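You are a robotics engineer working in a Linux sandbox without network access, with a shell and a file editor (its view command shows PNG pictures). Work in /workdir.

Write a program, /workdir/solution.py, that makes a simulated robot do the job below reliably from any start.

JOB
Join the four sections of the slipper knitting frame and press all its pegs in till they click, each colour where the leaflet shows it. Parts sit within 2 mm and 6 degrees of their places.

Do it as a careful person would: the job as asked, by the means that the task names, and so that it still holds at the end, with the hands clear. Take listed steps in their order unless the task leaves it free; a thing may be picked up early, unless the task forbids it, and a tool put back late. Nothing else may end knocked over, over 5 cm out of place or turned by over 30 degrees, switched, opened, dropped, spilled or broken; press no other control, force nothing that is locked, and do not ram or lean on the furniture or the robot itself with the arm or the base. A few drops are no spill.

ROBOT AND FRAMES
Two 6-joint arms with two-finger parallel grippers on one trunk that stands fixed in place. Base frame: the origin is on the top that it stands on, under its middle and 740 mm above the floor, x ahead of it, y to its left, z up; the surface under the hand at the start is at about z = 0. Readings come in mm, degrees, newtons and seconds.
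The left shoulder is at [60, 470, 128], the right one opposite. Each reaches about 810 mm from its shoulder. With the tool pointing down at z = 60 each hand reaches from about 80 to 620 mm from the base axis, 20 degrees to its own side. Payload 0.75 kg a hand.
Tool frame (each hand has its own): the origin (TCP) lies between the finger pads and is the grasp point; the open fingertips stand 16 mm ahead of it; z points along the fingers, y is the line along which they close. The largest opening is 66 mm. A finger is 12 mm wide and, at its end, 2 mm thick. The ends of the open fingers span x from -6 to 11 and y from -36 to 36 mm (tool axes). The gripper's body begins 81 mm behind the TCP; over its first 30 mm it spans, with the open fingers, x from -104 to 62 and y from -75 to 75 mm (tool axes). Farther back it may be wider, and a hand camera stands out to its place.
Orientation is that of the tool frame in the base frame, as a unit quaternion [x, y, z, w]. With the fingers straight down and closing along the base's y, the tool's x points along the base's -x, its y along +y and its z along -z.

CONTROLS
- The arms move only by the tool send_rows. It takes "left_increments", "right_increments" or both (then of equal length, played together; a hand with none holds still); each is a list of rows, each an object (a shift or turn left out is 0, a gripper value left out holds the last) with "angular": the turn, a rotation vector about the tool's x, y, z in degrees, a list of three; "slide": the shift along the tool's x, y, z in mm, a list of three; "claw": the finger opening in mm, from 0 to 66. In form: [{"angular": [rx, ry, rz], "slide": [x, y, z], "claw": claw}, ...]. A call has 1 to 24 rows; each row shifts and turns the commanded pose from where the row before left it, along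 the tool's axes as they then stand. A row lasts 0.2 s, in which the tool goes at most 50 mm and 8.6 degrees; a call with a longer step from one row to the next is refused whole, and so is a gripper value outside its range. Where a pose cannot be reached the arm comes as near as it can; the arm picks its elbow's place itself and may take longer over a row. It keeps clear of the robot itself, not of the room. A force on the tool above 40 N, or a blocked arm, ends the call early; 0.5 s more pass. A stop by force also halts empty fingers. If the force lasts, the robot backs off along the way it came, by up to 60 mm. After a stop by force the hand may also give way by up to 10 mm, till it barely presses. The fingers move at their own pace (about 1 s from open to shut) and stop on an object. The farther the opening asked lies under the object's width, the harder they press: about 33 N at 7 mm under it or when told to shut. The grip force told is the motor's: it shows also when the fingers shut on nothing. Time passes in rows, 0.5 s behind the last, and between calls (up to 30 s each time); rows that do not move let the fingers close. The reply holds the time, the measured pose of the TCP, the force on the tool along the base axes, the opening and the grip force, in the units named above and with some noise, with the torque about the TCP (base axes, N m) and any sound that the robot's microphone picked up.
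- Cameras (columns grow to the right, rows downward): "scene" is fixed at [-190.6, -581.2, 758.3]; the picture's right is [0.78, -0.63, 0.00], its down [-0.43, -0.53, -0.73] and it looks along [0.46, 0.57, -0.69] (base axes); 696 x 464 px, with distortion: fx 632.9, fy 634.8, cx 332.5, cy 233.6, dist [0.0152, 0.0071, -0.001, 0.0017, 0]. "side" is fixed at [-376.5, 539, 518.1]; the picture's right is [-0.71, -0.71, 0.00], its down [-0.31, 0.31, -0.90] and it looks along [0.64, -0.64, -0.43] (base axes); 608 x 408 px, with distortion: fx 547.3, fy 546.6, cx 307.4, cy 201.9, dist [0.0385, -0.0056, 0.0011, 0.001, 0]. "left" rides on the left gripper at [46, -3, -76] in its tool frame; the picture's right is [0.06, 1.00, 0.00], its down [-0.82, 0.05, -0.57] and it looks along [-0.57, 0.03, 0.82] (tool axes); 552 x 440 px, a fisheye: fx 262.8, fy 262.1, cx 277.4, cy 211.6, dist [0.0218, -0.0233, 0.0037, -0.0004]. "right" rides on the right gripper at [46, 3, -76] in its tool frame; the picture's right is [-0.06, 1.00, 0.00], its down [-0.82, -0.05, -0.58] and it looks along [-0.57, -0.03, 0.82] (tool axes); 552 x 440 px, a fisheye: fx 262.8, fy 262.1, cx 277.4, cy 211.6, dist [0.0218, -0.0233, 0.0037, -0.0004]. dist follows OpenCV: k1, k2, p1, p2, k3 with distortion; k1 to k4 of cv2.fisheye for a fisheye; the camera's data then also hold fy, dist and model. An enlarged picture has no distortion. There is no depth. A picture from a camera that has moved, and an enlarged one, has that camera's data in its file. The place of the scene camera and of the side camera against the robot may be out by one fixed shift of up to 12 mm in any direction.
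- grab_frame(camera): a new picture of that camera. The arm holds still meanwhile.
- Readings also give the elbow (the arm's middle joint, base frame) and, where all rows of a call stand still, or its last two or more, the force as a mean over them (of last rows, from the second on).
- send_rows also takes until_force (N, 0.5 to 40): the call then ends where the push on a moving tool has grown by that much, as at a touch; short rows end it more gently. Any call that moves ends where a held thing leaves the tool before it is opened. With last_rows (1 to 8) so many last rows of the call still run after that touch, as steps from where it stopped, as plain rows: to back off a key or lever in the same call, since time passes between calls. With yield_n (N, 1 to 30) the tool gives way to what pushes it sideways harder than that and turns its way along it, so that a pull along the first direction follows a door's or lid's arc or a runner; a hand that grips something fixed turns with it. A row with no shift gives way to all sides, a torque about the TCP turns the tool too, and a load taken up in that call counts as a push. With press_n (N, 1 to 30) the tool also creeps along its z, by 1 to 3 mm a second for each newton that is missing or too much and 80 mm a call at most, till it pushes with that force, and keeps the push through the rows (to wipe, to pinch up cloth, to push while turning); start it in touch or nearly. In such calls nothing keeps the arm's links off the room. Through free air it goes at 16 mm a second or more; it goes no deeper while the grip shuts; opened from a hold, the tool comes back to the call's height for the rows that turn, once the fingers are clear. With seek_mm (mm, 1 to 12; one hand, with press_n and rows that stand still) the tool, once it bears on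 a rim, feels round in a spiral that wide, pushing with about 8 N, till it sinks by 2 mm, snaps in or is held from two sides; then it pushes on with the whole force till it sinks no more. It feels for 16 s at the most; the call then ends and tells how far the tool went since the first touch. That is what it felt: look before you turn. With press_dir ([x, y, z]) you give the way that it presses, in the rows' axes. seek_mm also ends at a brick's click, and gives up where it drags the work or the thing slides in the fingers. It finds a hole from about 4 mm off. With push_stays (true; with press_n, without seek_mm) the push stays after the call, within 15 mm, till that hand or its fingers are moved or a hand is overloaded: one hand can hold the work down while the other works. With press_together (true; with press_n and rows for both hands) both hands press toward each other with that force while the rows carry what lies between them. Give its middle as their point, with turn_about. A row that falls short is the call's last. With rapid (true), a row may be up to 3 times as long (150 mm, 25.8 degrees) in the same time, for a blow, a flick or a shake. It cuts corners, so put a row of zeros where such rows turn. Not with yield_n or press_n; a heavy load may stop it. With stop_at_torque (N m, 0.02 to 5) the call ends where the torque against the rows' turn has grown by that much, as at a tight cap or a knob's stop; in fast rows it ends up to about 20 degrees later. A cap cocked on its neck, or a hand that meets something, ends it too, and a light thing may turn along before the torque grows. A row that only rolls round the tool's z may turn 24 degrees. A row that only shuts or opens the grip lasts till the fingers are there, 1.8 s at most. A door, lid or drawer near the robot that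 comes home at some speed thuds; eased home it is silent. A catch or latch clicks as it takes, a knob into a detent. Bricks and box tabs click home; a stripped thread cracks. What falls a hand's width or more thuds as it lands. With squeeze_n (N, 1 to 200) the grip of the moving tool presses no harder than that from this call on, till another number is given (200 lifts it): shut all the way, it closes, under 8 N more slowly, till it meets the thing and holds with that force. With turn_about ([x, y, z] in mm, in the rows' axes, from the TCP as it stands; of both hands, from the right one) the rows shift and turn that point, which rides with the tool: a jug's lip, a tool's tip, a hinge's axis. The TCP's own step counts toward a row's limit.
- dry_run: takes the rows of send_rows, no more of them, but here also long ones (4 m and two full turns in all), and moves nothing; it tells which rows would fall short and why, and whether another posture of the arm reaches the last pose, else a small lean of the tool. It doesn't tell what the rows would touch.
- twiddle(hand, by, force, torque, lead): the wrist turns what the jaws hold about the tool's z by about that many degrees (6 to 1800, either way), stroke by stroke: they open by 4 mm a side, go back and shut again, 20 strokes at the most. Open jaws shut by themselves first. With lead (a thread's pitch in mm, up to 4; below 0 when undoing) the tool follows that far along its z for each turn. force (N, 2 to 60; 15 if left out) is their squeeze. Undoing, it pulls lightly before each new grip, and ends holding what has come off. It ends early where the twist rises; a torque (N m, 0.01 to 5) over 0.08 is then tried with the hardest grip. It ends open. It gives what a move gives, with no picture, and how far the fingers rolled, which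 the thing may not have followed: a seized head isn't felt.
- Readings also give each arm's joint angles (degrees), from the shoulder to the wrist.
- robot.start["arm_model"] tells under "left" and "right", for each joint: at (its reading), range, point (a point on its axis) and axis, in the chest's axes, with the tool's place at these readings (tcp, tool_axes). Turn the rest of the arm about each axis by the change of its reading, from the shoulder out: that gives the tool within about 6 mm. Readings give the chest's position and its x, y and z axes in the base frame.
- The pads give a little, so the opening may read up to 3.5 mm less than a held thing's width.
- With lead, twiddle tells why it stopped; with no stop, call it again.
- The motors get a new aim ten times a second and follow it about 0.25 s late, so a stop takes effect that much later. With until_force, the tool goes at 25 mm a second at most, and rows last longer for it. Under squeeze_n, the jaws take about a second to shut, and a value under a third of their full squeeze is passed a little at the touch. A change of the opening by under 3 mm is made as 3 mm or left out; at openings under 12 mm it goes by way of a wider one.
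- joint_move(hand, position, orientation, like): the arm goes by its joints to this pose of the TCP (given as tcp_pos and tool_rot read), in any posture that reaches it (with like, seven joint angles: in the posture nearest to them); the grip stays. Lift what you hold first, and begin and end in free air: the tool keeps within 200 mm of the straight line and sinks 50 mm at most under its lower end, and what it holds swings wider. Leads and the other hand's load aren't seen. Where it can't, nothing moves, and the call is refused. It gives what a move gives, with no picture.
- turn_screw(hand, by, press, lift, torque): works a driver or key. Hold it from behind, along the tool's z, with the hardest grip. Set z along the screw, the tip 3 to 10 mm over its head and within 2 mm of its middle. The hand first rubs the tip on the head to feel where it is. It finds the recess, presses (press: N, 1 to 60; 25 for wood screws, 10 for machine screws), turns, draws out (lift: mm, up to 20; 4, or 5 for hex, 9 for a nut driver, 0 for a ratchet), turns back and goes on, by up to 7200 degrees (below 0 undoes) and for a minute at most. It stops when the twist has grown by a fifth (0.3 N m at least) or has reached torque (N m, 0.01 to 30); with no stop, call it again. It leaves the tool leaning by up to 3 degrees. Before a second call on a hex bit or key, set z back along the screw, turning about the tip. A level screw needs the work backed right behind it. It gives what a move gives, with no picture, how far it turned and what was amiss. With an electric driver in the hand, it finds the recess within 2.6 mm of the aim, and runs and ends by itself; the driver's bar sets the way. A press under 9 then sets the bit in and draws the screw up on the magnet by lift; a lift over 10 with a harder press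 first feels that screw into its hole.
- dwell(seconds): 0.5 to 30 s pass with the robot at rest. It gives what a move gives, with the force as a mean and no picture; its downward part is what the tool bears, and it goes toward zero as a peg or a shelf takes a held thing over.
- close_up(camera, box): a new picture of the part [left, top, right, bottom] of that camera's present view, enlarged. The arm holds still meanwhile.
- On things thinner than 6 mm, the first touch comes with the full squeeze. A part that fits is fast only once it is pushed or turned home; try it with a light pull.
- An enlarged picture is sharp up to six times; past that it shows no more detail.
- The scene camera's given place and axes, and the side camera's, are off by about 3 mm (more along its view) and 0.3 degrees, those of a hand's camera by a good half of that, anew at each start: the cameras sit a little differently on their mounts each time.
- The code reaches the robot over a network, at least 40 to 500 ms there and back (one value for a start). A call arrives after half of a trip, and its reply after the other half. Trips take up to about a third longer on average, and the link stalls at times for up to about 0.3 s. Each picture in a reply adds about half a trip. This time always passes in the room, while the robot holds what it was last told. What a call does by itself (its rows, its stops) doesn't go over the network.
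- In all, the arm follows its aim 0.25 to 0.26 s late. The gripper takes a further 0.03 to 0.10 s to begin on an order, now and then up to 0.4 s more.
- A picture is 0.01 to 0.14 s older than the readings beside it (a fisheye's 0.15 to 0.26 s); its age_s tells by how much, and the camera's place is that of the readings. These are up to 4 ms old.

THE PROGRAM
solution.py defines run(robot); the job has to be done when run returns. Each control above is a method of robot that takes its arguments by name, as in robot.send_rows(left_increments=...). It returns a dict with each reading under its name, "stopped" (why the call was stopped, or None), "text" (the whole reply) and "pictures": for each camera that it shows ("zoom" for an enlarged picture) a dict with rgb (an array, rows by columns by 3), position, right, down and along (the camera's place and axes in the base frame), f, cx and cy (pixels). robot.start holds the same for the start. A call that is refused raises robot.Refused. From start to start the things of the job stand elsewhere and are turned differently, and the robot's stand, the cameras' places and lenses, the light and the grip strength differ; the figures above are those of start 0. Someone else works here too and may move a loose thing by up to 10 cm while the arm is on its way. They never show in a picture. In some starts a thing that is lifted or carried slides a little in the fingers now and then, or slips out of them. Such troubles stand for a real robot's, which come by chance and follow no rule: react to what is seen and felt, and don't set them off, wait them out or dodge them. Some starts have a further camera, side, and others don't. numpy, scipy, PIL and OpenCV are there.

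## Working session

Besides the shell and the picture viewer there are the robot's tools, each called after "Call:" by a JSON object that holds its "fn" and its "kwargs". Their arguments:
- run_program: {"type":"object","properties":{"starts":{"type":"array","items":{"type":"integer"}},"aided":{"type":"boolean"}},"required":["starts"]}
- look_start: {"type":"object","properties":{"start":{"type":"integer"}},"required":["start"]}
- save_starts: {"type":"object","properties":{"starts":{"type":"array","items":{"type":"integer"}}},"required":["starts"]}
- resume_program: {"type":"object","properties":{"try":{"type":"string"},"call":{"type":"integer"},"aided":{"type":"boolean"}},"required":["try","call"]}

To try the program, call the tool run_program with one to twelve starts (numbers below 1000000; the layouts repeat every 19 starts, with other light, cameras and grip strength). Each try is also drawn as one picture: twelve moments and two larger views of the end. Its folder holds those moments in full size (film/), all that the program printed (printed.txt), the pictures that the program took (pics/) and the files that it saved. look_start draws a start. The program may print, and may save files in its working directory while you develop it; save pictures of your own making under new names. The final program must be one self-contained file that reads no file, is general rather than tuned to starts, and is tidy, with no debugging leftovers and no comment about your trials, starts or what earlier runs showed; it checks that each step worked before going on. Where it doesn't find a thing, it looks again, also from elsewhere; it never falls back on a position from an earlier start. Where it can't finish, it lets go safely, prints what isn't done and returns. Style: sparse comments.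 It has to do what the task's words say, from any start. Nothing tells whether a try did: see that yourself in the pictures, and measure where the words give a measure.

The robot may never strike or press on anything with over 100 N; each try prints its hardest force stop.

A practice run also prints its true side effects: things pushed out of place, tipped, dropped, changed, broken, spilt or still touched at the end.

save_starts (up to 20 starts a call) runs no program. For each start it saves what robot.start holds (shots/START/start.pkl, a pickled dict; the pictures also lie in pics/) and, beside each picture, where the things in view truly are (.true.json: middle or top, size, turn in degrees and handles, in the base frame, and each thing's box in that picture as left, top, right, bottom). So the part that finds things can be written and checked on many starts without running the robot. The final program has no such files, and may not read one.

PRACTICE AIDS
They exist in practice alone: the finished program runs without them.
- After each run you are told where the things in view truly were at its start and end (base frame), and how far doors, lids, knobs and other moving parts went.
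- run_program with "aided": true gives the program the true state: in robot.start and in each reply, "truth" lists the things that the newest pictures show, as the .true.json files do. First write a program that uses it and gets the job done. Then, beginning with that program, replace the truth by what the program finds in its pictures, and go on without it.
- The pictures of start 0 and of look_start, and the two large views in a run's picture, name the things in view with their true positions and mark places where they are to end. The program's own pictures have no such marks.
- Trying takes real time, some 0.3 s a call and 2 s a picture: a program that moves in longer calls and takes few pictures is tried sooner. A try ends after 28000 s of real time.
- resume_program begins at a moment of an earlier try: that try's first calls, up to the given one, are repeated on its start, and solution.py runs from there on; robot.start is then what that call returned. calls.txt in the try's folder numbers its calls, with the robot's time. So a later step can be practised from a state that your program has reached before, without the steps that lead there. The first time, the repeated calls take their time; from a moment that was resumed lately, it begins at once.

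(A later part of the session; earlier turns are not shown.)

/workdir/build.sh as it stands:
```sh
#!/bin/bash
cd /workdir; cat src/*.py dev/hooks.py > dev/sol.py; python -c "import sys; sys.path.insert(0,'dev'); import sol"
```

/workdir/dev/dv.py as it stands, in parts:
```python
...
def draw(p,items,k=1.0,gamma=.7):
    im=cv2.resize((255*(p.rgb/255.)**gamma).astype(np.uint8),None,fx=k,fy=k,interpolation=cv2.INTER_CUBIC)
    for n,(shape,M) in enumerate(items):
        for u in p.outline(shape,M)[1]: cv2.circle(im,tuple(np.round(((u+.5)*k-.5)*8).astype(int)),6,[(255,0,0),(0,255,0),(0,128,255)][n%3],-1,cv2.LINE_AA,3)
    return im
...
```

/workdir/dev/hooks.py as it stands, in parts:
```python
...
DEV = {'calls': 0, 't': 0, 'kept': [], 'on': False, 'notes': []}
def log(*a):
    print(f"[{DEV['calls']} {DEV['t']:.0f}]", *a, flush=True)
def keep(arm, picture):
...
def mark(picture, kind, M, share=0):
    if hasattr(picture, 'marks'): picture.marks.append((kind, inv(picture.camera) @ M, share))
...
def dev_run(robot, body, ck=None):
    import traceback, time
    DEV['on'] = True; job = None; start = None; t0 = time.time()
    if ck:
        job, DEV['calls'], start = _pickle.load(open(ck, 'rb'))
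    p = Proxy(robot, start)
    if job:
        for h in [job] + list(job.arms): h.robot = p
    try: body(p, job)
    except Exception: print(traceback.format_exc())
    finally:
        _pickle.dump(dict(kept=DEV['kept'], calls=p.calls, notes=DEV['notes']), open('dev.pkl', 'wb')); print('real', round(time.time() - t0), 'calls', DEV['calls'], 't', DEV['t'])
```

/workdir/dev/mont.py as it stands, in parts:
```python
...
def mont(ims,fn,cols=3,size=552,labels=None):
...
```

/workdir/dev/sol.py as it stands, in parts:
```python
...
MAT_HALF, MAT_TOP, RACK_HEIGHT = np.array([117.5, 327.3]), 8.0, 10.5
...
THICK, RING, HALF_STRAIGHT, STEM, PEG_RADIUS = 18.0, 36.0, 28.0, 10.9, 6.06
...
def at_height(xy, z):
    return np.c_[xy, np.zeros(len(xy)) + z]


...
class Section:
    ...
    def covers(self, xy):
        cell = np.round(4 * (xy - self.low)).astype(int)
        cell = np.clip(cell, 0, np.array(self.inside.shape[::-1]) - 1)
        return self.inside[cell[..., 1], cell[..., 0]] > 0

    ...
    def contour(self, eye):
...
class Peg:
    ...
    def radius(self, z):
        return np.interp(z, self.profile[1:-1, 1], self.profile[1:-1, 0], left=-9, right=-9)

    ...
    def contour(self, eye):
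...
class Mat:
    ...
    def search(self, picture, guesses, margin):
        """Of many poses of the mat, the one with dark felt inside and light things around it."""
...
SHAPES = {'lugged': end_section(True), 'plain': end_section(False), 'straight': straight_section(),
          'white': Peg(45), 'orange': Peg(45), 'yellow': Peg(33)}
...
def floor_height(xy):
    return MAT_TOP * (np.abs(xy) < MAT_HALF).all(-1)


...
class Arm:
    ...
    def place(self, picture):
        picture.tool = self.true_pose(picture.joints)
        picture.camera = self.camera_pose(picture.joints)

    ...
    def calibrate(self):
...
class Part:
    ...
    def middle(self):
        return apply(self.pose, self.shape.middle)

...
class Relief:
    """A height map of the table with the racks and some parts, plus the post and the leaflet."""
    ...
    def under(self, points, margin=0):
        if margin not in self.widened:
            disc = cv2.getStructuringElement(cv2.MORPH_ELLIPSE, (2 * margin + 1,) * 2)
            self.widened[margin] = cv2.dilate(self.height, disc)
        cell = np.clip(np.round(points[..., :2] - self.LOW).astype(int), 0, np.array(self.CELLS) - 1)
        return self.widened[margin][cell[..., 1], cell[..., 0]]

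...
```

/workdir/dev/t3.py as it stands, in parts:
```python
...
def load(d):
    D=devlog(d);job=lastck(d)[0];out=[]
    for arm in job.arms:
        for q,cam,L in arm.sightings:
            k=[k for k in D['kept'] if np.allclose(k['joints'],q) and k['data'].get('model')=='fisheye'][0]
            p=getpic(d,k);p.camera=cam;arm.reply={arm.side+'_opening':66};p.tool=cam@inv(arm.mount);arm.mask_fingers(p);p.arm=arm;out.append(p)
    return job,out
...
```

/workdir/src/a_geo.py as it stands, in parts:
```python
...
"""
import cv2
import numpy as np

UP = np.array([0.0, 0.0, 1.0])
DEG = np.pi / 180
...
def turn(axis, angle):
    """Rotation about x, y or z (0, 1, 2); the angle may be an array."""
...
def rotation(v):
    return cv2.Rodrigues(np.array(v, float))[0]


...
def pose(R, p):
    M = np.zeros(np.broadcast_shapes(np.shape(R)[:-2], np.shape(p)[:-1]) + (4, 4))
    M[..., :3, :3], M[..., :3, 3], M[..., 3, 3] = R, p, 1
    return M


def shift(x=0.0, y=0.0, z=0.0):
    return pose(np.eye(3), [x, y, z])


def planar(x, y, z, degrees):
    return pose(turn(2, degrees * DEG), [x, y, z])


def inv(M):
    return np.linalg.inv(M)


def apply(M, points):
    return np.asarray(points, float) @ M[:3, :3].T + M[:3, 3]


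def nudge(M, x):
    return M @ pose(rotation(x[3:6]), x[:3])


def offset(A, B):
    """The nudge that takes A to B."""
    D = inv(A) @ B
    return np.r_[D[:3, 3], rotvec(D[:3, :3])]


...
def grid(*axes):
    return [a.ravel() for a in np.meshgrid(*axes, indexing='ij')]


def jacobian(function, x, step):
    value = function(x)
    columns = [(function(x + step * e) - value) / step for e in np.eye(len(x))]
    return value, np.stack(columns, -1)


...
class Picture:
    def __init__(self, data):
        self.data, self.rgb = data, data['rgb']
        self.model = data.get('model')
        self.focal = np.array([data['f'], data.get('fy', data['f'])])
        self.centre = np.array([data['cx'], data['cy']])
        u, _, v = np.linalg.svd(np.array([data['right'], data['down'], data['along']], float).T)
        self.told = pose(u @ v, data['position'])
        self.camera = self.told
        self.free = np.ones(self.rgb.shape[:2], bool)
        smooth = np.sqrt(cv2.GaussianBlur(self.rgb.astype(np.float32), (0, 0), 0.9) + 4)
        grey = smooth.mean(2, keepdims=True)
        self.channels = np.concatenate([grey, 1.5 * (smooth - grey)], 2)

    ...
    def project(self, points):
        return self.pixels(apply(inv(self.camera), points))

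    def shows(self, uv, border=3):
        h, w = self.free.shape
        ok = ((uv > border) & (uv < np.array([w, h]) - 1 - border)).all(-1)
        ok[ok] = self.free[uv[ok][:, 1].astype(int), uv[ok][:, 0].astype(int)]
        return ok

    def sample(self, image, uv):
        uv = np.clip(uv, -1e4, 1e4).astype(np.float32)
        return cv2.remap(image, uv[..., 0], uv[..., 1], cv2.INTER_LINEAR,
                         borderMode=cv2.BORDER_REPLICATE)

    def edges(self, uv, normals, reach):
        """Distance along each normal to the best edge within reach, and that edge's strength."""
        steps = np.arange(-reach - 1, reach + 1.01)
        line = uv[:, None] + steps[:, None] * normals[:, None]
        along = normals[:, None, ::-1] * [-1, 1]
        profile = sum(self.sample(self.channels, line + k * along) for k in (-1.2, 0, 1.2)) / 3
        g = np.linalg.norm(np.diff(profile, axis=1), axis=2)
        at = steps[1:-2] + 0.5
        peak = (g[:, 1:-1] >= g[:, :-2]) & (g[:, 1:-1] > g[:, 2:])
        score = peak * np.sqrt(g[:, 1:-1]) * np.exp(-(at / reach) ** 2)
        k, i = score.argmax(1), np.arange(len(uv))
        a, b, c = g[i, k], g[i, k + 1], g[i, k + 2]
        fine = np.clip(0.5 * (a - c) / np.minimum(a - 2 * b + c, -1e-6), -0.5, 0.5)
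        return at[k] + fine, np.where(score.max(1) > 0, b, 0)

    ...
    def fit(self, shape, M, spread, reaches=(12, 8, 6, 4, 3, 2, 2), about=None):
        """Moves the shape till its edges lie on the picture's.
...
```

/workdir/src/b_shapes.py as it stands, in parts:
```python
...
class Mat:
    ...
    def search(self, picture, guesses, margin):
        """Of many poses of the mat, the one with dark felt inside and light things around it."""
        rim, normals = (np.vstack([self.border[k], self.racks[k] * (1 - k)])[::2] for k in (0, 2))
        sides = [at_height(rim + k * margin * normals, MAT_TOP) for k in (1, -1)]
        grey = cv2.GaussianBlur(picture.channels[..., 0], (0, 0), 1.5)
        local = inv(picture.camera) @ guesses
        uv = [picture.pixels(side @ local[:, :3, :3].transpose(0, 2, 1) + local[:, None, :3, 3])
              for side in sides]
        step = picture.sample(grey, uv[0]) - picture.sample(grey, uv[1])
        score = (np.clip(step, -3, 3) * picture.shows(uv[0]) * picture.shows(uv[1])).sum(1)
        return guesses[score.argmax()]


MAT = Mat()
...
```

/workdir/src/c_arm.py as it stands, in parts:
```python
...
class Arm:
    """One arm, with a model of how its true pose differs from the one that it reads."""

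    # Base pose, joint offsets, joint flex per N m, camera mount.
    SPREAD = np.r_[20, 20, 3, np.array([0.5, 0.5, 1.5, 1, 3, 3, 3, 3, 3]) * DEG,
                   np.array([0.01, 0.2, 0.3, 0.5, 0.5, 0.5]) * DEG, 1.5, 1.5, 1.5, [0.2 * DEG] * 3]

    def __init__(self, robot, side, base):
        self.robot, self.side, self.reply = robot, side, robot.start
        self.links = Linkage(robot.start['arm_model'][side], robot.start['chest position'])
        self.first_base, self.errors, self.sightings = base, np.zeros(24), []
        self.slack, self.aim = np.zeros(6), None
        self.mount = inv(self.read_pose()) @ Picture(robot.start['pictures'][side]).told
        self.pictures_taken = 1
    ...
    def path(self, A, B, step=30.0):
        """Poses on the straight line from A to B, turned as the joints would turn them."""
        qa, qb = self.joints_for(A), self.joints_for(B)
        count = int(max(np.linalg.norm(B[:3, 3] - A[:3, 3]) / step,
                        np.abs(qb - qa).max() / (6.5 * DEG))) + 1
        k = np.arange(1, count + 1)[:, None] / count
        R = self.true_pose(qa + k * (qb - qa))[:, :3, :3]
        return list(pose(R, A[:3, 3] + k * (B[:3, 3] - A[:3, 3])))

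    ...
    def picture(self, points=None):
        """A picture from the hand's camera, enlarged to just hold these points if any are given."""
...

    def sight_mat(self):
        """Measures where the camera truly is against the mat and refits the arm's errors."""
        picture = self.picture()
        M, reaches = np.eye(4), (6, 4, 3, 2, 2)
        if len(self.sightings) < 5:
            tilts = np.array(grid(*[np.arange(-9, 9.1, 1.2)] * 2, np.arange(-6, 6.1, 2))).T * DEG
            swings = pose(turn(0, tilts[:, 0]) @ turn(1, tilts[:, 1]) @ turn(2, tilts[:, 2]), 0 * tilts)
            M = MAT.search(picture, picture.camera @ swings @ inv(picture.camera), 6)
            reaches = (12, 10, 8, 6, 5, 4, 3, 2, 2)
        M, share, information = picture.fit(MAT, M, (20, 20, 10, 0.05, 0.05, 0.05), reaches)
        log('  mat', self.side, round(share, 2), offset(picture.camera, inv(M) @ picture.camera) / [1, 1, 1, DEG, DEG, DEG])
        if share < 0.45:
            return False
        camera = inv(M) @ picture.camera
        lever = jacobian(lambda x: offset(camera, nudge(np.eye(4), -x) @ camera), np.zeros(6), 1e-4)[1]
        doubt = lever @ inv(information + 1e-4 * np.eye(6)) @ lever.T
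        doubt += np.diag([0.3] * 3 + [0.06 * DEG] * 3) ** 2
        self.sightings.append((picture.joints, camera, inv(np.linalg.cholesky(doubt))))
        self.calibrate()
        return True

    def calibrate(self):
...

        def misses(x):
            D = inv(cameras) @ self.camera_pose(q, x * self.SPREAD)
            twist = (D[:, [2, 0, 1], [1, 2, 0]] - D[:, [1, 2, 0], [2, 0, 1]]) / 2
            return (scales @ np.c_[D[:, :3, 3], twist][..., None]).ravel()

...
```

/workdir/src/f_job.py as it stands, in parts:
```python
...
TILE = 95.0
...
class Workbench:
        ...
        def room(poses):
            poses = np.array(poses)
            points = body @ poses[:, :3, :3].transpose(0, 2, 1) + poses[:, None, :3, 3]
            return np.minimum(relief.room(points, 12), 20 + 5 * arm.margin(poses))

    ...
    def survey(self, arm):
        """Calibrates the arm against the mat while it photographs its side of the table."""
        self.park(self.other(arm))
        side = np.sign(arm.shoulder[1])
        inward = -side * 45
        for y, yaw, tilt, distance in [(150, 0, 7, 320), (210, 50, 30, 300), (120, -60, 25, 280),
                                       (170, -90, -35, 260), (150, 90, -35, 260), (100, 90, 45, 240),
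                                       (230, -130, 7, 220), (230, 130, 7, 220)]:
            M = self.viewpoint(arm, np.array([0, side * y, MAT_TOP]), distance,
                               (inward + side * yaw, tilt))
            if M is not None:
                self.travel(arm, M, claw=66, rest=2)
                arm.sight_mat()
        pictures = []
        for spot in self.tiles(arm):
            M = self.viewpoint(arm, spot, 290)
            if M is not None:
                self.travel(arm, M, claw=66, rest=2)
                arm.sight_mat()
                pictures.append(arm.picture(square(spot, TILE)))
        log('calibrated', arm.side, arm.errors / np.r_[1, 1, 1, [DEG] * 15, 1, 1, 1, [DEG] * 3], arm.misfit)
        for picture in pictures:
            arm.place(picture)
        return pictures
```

View /workdir/v/a.png

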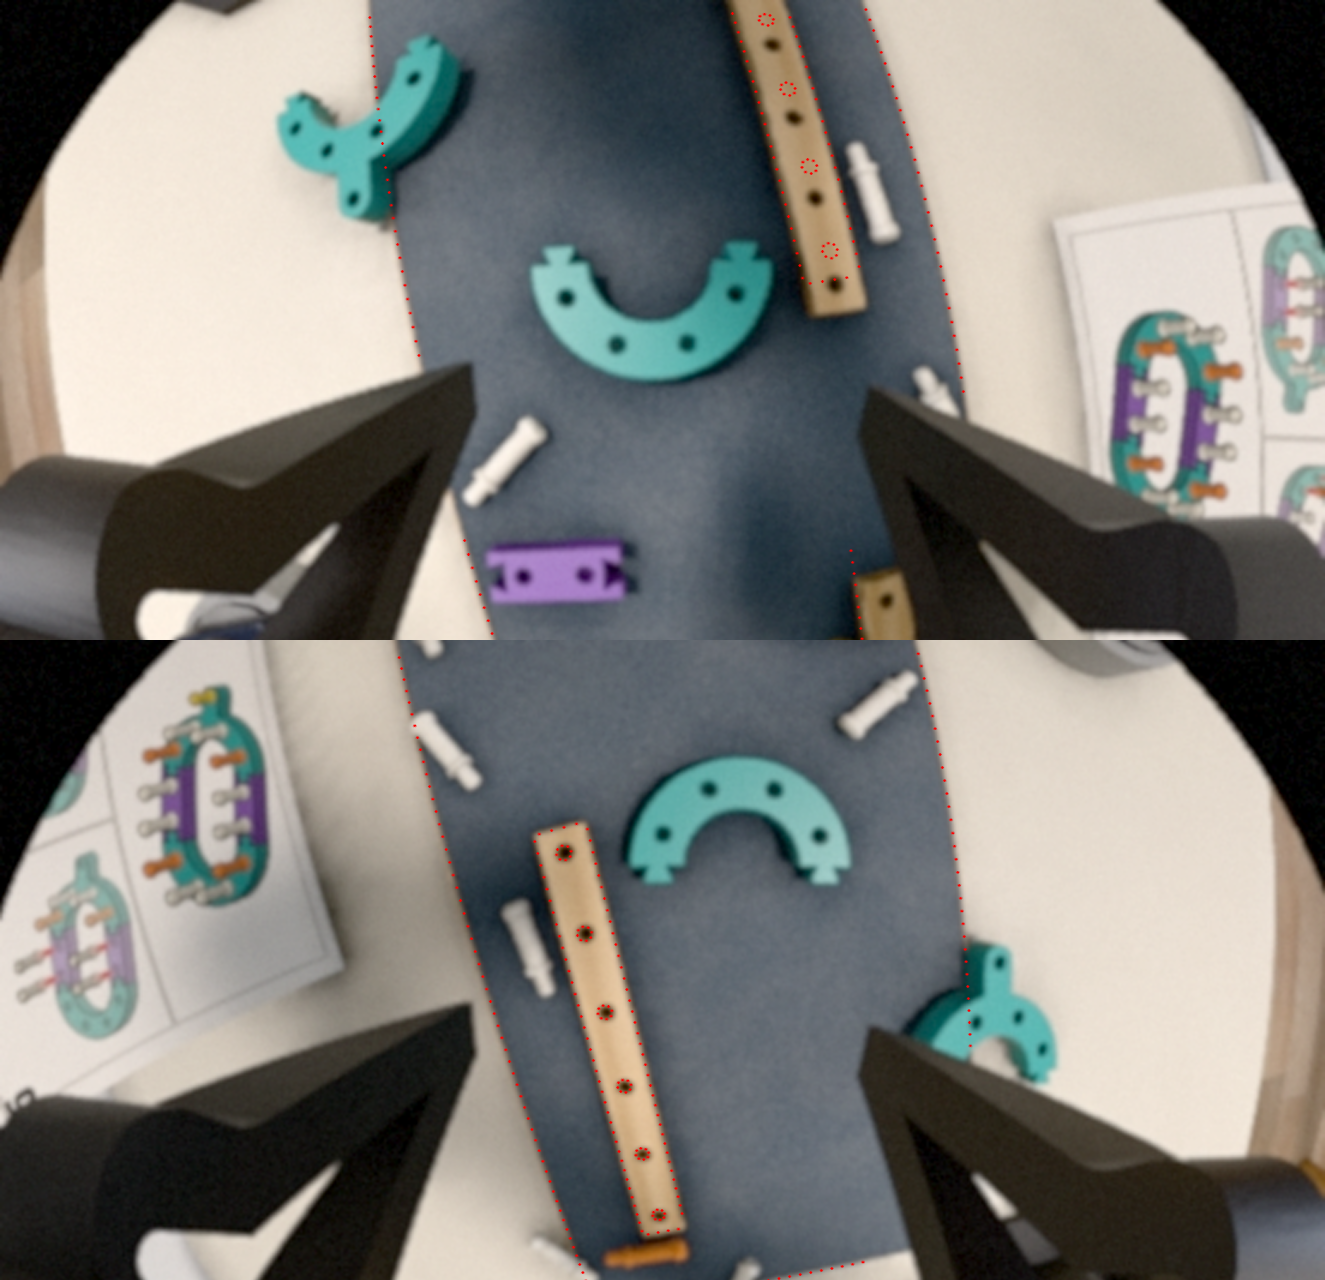

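```bash
cd /workdir; python - <<'E'
s=open('src/a_geo.py').read()
s=s.replace("""        smooth = np.sqrt(cv2.GaussianBlur(self.rgb.astype(np.float32), (0, 0), 0.9) + 4)
""","""        smooth = cv2.GaussianBlur(self.rgb.astype(np.float32), (0, 0), 0.9)
""")
s=s.replace("""        g = np.linalg.norm(np.diff(profile, axis=1), axis=2)
""","""        g = np.linalg.norm(np.diff(profile, axis=1), axis=2)
        g /= 2 * np.sqrt(profile[..., 0].mean(1, keepdims=True) + 4)
""")
open('src/a_geo.py','w').write(s)
s=open('src/b_shapes.py').read()
s=s.replace("""        score = (np.clip(step, -3, 3) *""","""        score = (np.clip(step, -50, 50) *""")
open('src/b_shapes.py','w').write(s)
E
./build.sh; cat > dev/t4.py <<'E'
from t3 import *
import time
for d in sys.argv[1:]:
    job,ps=load(d)
    for arm in job.arms:
        P=[p for p in ps if p.arm is arm]
        for it in range(2):
            arm.sightings=[];off=[];t=time.time()
            for p in P:
                arm.place(p);M,share,information=p.fit(MAT,np.eye(4),(20,20,10,.05,.05,.05),(6,4,3,2,2))
                camera=inv(M)@p.camera
                lever = jacobian(lambda x: offset(camera, nudge(np.eye(4), -x) @ camera), np.zeros(6), 1e-4)[1]
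                doubt = lever @ inv(information + 1e-4 * np.eye(6)) @ lever.T
                doubt += np.diag([0.3] * 3 + [0.06 * DEG] * 3) ** 2
                arm.sightings.append((p.joints, camera, inv(np.linalg.cholesky(doubt))));off.append(offset(p.camera,camera)/[1,1,1,DEG,DEG,DEG])
            arm.calibrate()
        print(d,arm.side,arm.errors / np.r_[1, 1, 1, [DEG] * 15, 1, 1, 1, [DEG] * 3]);print('   ',arm.misfit.round(1),np.std(off,0),time.time()-t)
E
cd dev; python t4.py ../runs/010_start0 ../runs/010_start8
```

```text
../runs/010_start0 left [12.3  -5.98  0.9   0.07  0.35 -0.64 -0.02 -0.42  0.37  1.84  1.88 -1.95  0.    0.    0.04  0.25  0.08 -0.11  1.32  1.8  -1.54 -0.19  0.01 -0.03]
    [0.6 0.6 0.7 1.1 0.9 0.9 0.2 0.8 0.6 0.3 0.5 0.5 0.5 0.5 0.4 0.4 0.3] [0.86 0.6  0.64 0.12 0.16 0.06] 0.24933505058288574
../runs/010_start0 right [ 2.67 -1.53 -1.76 -0.04 -0.25  0.79  0.31 -0.19  0.95 -3.78 -1.34 -5.51  0.    0.04 -0.07 -0.08 -0.02  0.13  0.7   0.63 -0.88  0.04  0.23  0.12]
    [1.1 0.8 0.8 0.8 0.7 0.7 1.  1.3 0.8 1.  0.3 0.2 0.8 0.7 0.4 0.3 0.6] [1.99 0.83 0.98 0.19 0.34 0.15] 0.24707436561584473
../runs/010_start8 left [ 6.3   0.9   1.82 -0.28 -0.02  0.5   0.35  0.27 -0.17 -3.34  0.36  3.17  0.   -0.   -0.16  0.03  0.11  0.04 -0.15  0.85 -2.93 -0.1  -0.01  0.02]
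    [0.4 0.7 0.3 0.5 0.6 0.8 0.3 0.5 0.6 0.3 0.3 0.3 0.4 0.4 0.6 0.3 0.3] [0.78 0.85 0.39 0.17 0.14 0.08] 0.25041842460632324
../runs/010_start8 right [-1.59  0.63  0.17  0.09 -0.27  0.14  0.09  0.59  0.16 -1.37 -0.33  4.16  0.   -0.   -0.   -0.05  0.03  0.15  0.62  1.78  1.07 -0.02  0.06  0.06]
    [0.4 0.6 0.3 0.4 1.  0.6 0.6 0.5 0.5 0.5 0.7 0.5 0.5 0.4 0.3 0.4 0.4] [0.77 0.7  0.44 0.13 0.1  0.08] 0.25656938552856445
```

```bash
cd /workdir; python - <<'E'
s=open('src/a_geo.py').read()
s=s.replace("import numpy as np\n","import numpy as np\nfrom scipy.optimize import linprog\n")
open('src/a_geo.py','w').write(s)
s=open('src/c_arm.py').read()
a=s.index("    def sight_mat(self):");b=s.index("        def misses(x):")
s=s[:a]+'''    def sight_mat(self, picture):
        """Where the camera truly was against the mat, and how sure that is; None if not found."""
        self.place(picture)
        M, reaches = np.eye(4), (8, 6, 4, 3, 2, 2)
        if len(self.sightings) < 4:
            tilts = np.array(grid(*[np.arange(-9, 9.1, 1.2)] * 2, np.arange(-6, 6.1, 2))).T * DEG
            swings = pose(turn(0, tilts[:, 0]) @ turn(1, tilts[:, 1]) @ turn(2, tilts[:, 2]), 0 * tilts)
            M = MAT.search(picture, picture.camera @ swings @ inv(picture.camera), 6)
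            reaches = (12, 10) + reaches
        M, share, information = max(
            (picture.fit(MAT, M @ shift(y=y), (20, 20, 10, 0.05, 0.05, 0.05), reaches)
             for y in ((0, -12, 12) if len(self.sightings) < 8 else (0,))), key=lambda f: f[1])
        log('  mat', self.side, round(share, 2), offset(picture.camera, inv(M) @ picture.camera) / [1, 1, 1, DEG, DEG, DEG])
        if share < 0.55:
            return None
        camera = inv(M) @ picture.camera
        lever = jacobian(lambda x: offset(camera, nudge(np.eye(4), -x) @ camera), np.zeros(6), 1e-4)[1]
        doubt = 2 * lever @ inv(information + 1e-4 * np.eye(6)) @ lever.T
        doubt += np.diag([0.3] * 3 + [0.06 * DEG] * 3) ** 2
        return picture.joints, camera, inv(np.linalg.cholesky(doubt))

    def calibrate(self, pictures, afresh=False):
        """Fits the arm's errors to whole pictures of the mat, with or without the earlier ones."""
        found = [s for s in map(self.sight_mat, pictures) if s is not None]
        if not found:
            return
        self.sightings = found if afresh else self.sightings + found
        q, cameras, scales = (np.array(column) for column in zip(*self.sightings))

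'''+s[b:]
s=s.replace("* DEG, 1.5, 1.5, 1.5, [0.2 * DEG] * 3]","* DEG, 1.7, 1.7, 2.2, [0.2 * DEG] * 3]")
open('src/c_arm.py','w').write(s)
s=open('src/f_job.py').read()
s=s.replace("""        inward = -side * 45
""","""        inward, wholes = -side * 45, []
""").replace("""                arm.sight_mat()
""","""                wholes.append(arm.picture())
                arm.calibrate(wholes[-1:])
""").replace("""        log('calibrated'""","""        arm.calibrate(wholes, afresh=True)
        log('calibrated'""")
open('src/f_job.py','w').write(s)
s=open('dev/hooks.py').read()
s=s.replace("""    print(f"[{DEV['calls']} {DEV['t']:.0f}]", *a, flush=True)""","""    print(f"[{DEV['calls']} {DEV['t']:.0f}]", *a, flush=True, file=DEV.get('out'))""")
s=s.replace("DEV['on'] = True;","DEV['on'] = True; DEV['out'] = open('log.txt', 'w');")
open('dev/hooks.py','w').write(s)
E
cat > src/e_see.py <<'E'


# ---------------------------------------------------------------- finding parts

BARE = Relief([], np.array([-1e4, 0]), 1e4)
PEG_SPREAD = (1.5, 5, 5, 0.2, 0.08, 0.01)
SECTION_SPREAD = (5, 5, 2, 0.08, 0.08, 0.2)


def flat_pose(shape, xy, degrees):
    """The shape lying level with its middle over xy, at z = 0."""
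    R = turn(2, degrees * DEG) @ (turn(1, np.pi / 2) if isinstance(shape, Peg) else np.eye(3))
    return pose(R, np.r_[xy, 0] - R @ shape.middle)


def resting_poses(shape, xy, degrees):
    """The ways in which the shape can lie there: level, or tipped over an edge."""
    M = flat_pose(shape, xy, degrees)
    to_world = planar(*xy, 0, degrees)
    points = apply(inv(to_world) @ M, shape.solid)
    support = BARE.under(apply(to_world, points))
    needed = support - points[:, 2]
    if np.ptp(support) == 0:
        return [shift(z=needed.max()) @ M]
    roll = 0 if isinstance(shape, Peg) else 0.4
    found = []
    for dx, dy in [(0, 0), (6, 0), (-6, 0), (0, 6), (0, -6)]:
        z, a, b = linprog([1, dx, dy], -np.c_[np.ones(len(points)), points[:, :2]], -needed,
                          bounds=[(None, None), (-0.4, 0.4), (-roll, roll)]).x
        if all(abs(a - a0) + abs(b - b0) > 0.05 for a0, b0, _ in found):
            found.append((a, b, to_world @ pose(rotation([b, -a, 0]), z * UP) @ inv(to_world) @ M))
    return [M for _, _, M in found]


def colour_masks(rgb):
    r, g, b = np.moveaxis(rgb.astype(np.float32) + 3, -1, 0)
    return {'teal': (g > 1.2 * r + 4) & (g > 0.87 * b),
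            'purple': (r > 1.1 * g + 2) & (b > 1.2 * g + 2),
            'orange': (r > 1.75 * b) & (g < 0.76 * r),
            'yellow': (r > 1.6 * b) & (g > 0.76 * r) & (g < 1.15 * r),
            'white': (np.minimum(np.minimum(r, g), b) > 0.68 * np.maximum(np.maximum(r, g), b))}


def colour_of(kind):
    return {'lugged': 'teal', 'plain': 'teal', 'straight': 'purple'}.get(kind, kind)


def colour_share(picture, kind, M):
    """How much of the part's visible surface at M has the right colour."""
    shape = SHAPES[kind]
    if isinstance(shape, Peg):
        x, y, z = grid((-2, 0, 2), (-2, 0, 2), np.arange(STEM + 1, shape.length - 2, 2))
        points = np.c_[x, y, z]
    else:
        points = at_height(shape.rim - 2 * shape.normals, THICK)
    uv = picture.project(apply(M, points))
    uv = uv[picture.shows(uv)]
    if len(uv) < 5:
        return 0.0
    return colour_masks(picture.sample(picture.smooth, uv[None]))[colour_of(kind)].mean()


class TopView:
    """A picture laid flat on the plane at one height, with x along its columns."""

    def __init__(self, picture, centre, half, z, step):
        self.picture, self.z, self.step = picture, z, step
        self.low = np.array(centre[:2]) - half
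        y, x = np.meshgrid(*[np.arange(0, 2 * half, step)] * 2, indexing='ij')
        self.uv = picture.project(np.stack([x + self.low[0], y + self.low[1], 0 * x + z], -1))
        self.seen = picture.shows(self.uv)

    def match(self, layers, templates, count, least, apart):
        """The best separate places of the turned templates, as (score, xy, degrees)."""
        angles = list(templates)
        scores = np.array([sum(cv2.filter2D(layer, -1, kernel, borderType=cv2.BORDER_CONSTANT)
                               for layer, kernel in zip(layers, templates[a])) for a in angles])
        best, found = scores.max(0), []
        while len(found) < count and best.max() > least:
            v, u = np.unravel_index(best.argmax(), best.shape)
            found.append((best[v, u], self.low + self.step * np.array([u, v]),
                          angles[scores[:, v, u].argmax()]))
            cv2.circle(best, (int(u), int(v)), int(apart / self.step), 0, -1)
        return found

    def on_ray(self, xy, z):
        """Where the line of sight through a point of this plane passes another height."""
        eye = self.picture.camera[:3, 3]
        return eye[:2] + (xy - eye[:2]) * (eye[2] - z) / (eye[2] - self.z)


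@lru_cache(None)
def edge_templates(kind, step):
    shape, templates = SHAPES[kind], {}
    size = int(30 / step)
    for degrees in range(0, 360, 6):
        M = flat_pose(shape, (0, 0), degrees)
        points, tangents, weights = shape.contour(apply(inv(M), 300 * UP))
        cells = np.round(apply(M, points)[:, :2] / step).astype(int) + size
        tangents = tangents @ M[:3, :3].T
        doubled = -(tangents[:, 0] + 1j * tangents[:, 1]) ** 2 * weights * (np.abs(tangents[:, 2]) < 0.6)
        kernel = np.zeros((2 * size + 1,) * 2, complex)
        np.add.at(kernel, (cells[:, 1], cells[:, 0]), doubled / np.abs(doubled).sum())
        templates[degrees] = kernel.real.astype(np.float32), kernel.imag.astype(np.float32)
    return templates


@lru_cache(None)
def area_templates(kind, step):
    shape, templates = SHAPES[kind], {}
    y, x = np.meshgrid(*[np.arange(-int(62 / step), int(62 / step) + 1) * step] * 2, indexing='ij')
    for degrees in range(0, 180 if kind == 'straight' else 360, 5):
        M = inv(flat_pose(shape, (0, 0), degrees))
        inside = shape.covers(apply(M, np.stack([x, y, 0 * x], -1))[..., :2]).astype(np.float32)
        around = cv2.dilate(inside, np.ones((2 * int(5 / step) + 1,) * 2)) - inside
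        templates[degrees] = [(inside - 0.6 * around) / inside.sum()]
    return templates


def peg_candidates(picture, centre, half):
    view = TopView(picture, centre, half, MAT_TOP + PEG_RADIUS - 1, 0.6)
    image = picture.sample(picture.channels, view.uv)
    slope = cv2.Sobel(image, -1, 1, 0, scale=1 / 8) + 1j * cv2.Sobel(image, -1, 0, 1, scale=1 / 8)
    doubled = (slope ** 2).sum(2) / (4 * image[..., 0] + 16)
    nearby = cv2.GaussianBlur(np.abs(doubled), (0, 0), 2.0)
    doubled *= view.seen / (nearby + np.abs(doubled) + 6 * np.median(np.abs(doubled)[view.seen]))
    layers = [cv2.GaussianBlur(part.astype(np.float32), (0, 0), 0.7) for part in (doubled.real, doubled.imag)]
    found = [('white', *hit) for hit in view.match(layers, edge_templates('white', 0.6), 14, 0.17, 8)]
    yellow = (colour_masks(picture.sample(picture.smooth, view.uv))['yellow'] & view.seen).astype(np.uint8)
    yellow = cv2.dilate(cv2.erode(yellow, np.ones((6, 6))), np.ones((40, 40)))
    if yellow.any():
        found += [('yellow', *hit) for hit in
                  view.match([layer * yellow for layer in layers], edge_templates('yellow', 0.6), 3, 0.15, 5)]
    for kind, score, xy, degrees in found:
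        xy = view.on_ray(xy, floor_height(xy) + PEG_RADIUS)
        poses = [M for flip in (0, 180) for M in resting_poses(
            SHAPES[kind], xy + (flip > 0) * -5 * np.array([np.cos(degrees * DEG), np.sin(degrees * DEG)]),
            degrees + flip)]
        if kind == 'white' and colour_share(picture, 'orange', poses[0]) > 0.4:
            kind = 'orange'
        if colour_share(picture, kind, poses[0]) > 0.4:
            yield kind, poses


def section_candidates(picture, centre, half):
    view = TopView(picture, centre, half + 20, MAT_TOP + THICK / 2, 1.5)
    masks = colour_masks(picture.sample(picture.smooth, view.uv))
    for kind in ('lugged', 'plain', 'straight'):
        layer = (masks[colour_of(kind)] & view.seen).astype(np.float32)
        if layer.sum() > 200:
            for score, xy, degrees in view.match([layer], area_templates(kind, 1.5), 3, 0.45, 14):
                xy = view.on_ray(xy, floor_height(xy) + THICK / 2)
                yield kind, [M for a in (0, -7, 7) for M in resting_poses(SHAPES[kind], xy, degrees + a)]


def fit_part(picture, kind, guesses, play=3.0):
    """The part near the best of these poses; play is how far they may be off, in mm."""
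    shape = SHAPES[kind]
    spread = PEG_SPREAD if isinstance(shape, Peg) else SECTION_SPREAD
    distance = np.linalg.norm(apply(guesses[0], shape.middle) - picture.camera[:3, 3])
    reaches = np.round(np.geomspace(max(play * picture.focal[0] / distance, 4), 2, 7))
    best = None
    for guess in guesses:
        M, share, _ = picture.fit(shape, guess, spread, reaches)
        if best is None or share > best.share:
            best = Part(kind, M, share)
        if share > 0.93:
            break
    return best


def seen_share(picture, part):
    return picture.shows(picture.project(part.solid())).mean()


def clash(a, b):
    """Whether two parts take up the same room."""
    if np.linalg.norm(a.middle - b.middle) > 80:
        return False
    if a.is_peg and not b.is_peg:
        a, b = b, a
    if b.is_peg:
        core = np.linspace(3, b.shape.length - 3, 12)[:, None] * UP
    else:
        core = at_height(b.shape.rim - 2.5 * b.shape.normals, THICK / 2)
    x, y, z = apply(inv(a.pose) @ b.pose, core).T
    if a.is_peg:
        return (np.hypot(x, y) < a.shape.radius(z) + 1.5).mean() > 0.2
    return (a.shape.covers(np.c_[x, y]) & (z > 0) & (z < THICK)).mean() > 0.25


def detect(picture, centre, half):
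    """The loose parts that the picture shows whole, within half of the centre."""
    found = []
    for kind, guesses in [*section_candidates(picture, centre, half), *peg_candidates(picture, centre, half)]:
        if seen_share(picture, Part(kind, guesses[0])) < 0.7:
            continue
        part = fit_part(picture, kind, guesses, 2.0 if isinstance(SHAPES[kind], Peg) else 4.0)
        part.colour = colour_share(picture, kind, part.pose)
        part.seen = seen_share(picture, part)
        solid = part.solid()
        part.gap = (solid[:, 2] - BARE.under(solid)).min()
        if part.share > 0.5 and part.colour > 0.6 and part.seen > 0.75 and part.gap > -5:
            found.append(part)
    kept = []
    for part in sorted(found, key=lambda p: -p.share - 0.04 * (p.kind == 'lugged')):
        if not any(clash(part, other) for other in kept):
            kept.append(part)
            mark(picture, part.kind, part.pose, part.share)
    return kept
E
python - <<'E'
s=open('/workdir/src/a_geo.py').read()
s=s.replace("import cv2\n","from functools import lru_cache\n\nimport cv2\n").replace("""        smooth = cv2.GaussianBlur(self.rgb.astype(np.float32), (0, 0), 0.9)
        grey = smooth.mean(2, keepdims=True)
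        self.channels = np.concatenate([grey, 1.5 * (smooth - grey)], 2)""","""        self.smooth = cv2.GaussianBlur(self.rgb.astype(np.float32), (0, 0), 0.9)
        grey = self.smooth.mean(2, keepdims=True)
        self.channels = np.concatenate([grey, 1.5 * (self.smooth - grey)], 2)""")
open('/workdir/src/a_geo.py','w').write(s)
E
./build.sh; cat > dev/t5.py <<'E'
from dv import *
import time
def tiles(d):
    out=[]
    for data,cam,free in pickle.load(open(d+'/tiles.pkl','rb')):
        p=Picture(data);p.camera=cam;p.free=free
        ray=cam[:3,:3]@np.r_[(276-p.centre)/p.focal,1];c=cam[:3,3]+ray*(8-cam[2,3])/ray[2];p.c=c;out.append(p)
    return out
if __name__=='__main__':
  d=sys.argv[1];ims=[];t=time.time()
  for n,p in enumerate(tiles(d)):
    f=detect(p,p.c,TILE+15);ims.append(draw(p,[(x.shape,x.pose) for x in f]))
    print(n,' | '.join(f"{x.kind} {x.middle.round(0)} {x.share:.2f} c{x.colour:.1f} s{x.seen:.1f} g{x.gap:.1f}" for x in f))
  print(time.time()-t);mont(ims,'a.png',6,300,list(range(18)))
E
cd dev; python t5.py ../runs/010_start0
```

```text
0 white [-34.  -9.  12.] 1.00 c1.0 s1.0 g-2.2 | straight [-61.  73.  16.] 0.90 c1.0 s1.0 g-1.5
1 white [-35.  -9.  13.] 1.00 c1.0 s0.9 g-1.6 | orange [68. 18. 13.] 0.99 c1.0 s1.0 g-0.9 | white [28. 70. 14.] 0.99 c1.0 s1.0 g-0.5 | white [ 98. 135.  14.] 0.95 c1.0 s1.0 g-0.3 | white [ 40. -16.  13.] 0.91 c1.0 s0.8 g-1.0 | straight [-62.  73.  14.] 0.91 c1.0 s1.0 g-3.2
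2 white [ 98. 135.  13.] 1.00 c1.0 s1.0 g-0.8 | orange [67. 18. 12.] 1.00 c1.0 s1.0 g-2.0 | white [201. 121.   7.] 0.53 c1.0 s1.0 g0.3
3 white [ 98. 134.  13.] 0.99 c1.0 s1.0 g-0.7 | white [130. 224.   9.] 0.76 c1.0 s1.0 g-1.3 | white [222. 211.   8.] 0.58 c1.0 s1.0 g1.1
4 white [ 34. 225.  14.] 1.00 c1.0 s1.0 g-0.8 | white [-43. 242.  14.] 0.99 c1.0 s1.0 g-0.7
5 white [-42. 242.  14.] 1.00 c1.0 s1.0 g-0.7 | plain [-127.  202.   15.] 0.89 c1.0 s1.0 g-0.8
6 
7 
8 
9 yellow [ 85. -78.  15.] 0.90 c1.0 s1.0 g-1.2 | white [ 44. -18.  12.] 0.63 c0.7 s0.9 g-3.2
10 orange [  -9. -104.   13.] 0.99 c1.0 s1.0 g-1.7 | white [ 40. -16.  12.] 0.99 c1.0 s1.0 g-2.8 | orange [69. 18. 12.] 0.97 c1.0 s1.0 g-1.9 | white [-35.  -8.  12.] 0.96 c1.0 s1.0 g-3.1
11 white [-34.  -8.  12.] 1.00 c1.0 s1.0 g-2.9 | orange [  -8. -104.   12.] 1.00 c1.0 s1.0 g-3.2 | lugged [-123.  -77.   16.] 0.89 c1.0 s1.0 g-0.3
12 straight [ -87. -266.   15.] 0.95 c1.0 s1.0 g-2.8 | white [ -97. -321.   14.] 0.51 c0.8 s1.0 g0.2
13 orange [  21. -281.   13.] 0.99 c1.0 s1.0 g-1.8 | orange [  30. -319.   12.] 0.99 c1.0 s1.0 g-2.5 | straight [ -88. -266.   15.] 0.96 c1.0 s0.8 g-2.1
14 white [ 189. -290.    4.] 0.89 c1.0 s1.0 g-2.8
15 white [ 189. -290.    5.] 0.83 c1.0 s1.0 g-1.3
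16 orange [  30. -319.   13.] 1.00 c1.0 s1.0 g-1.3 | orange [  21. -281.   13.] 1.00 c1.0 s1.0 g-1.0
17 
28.098066329956055
```

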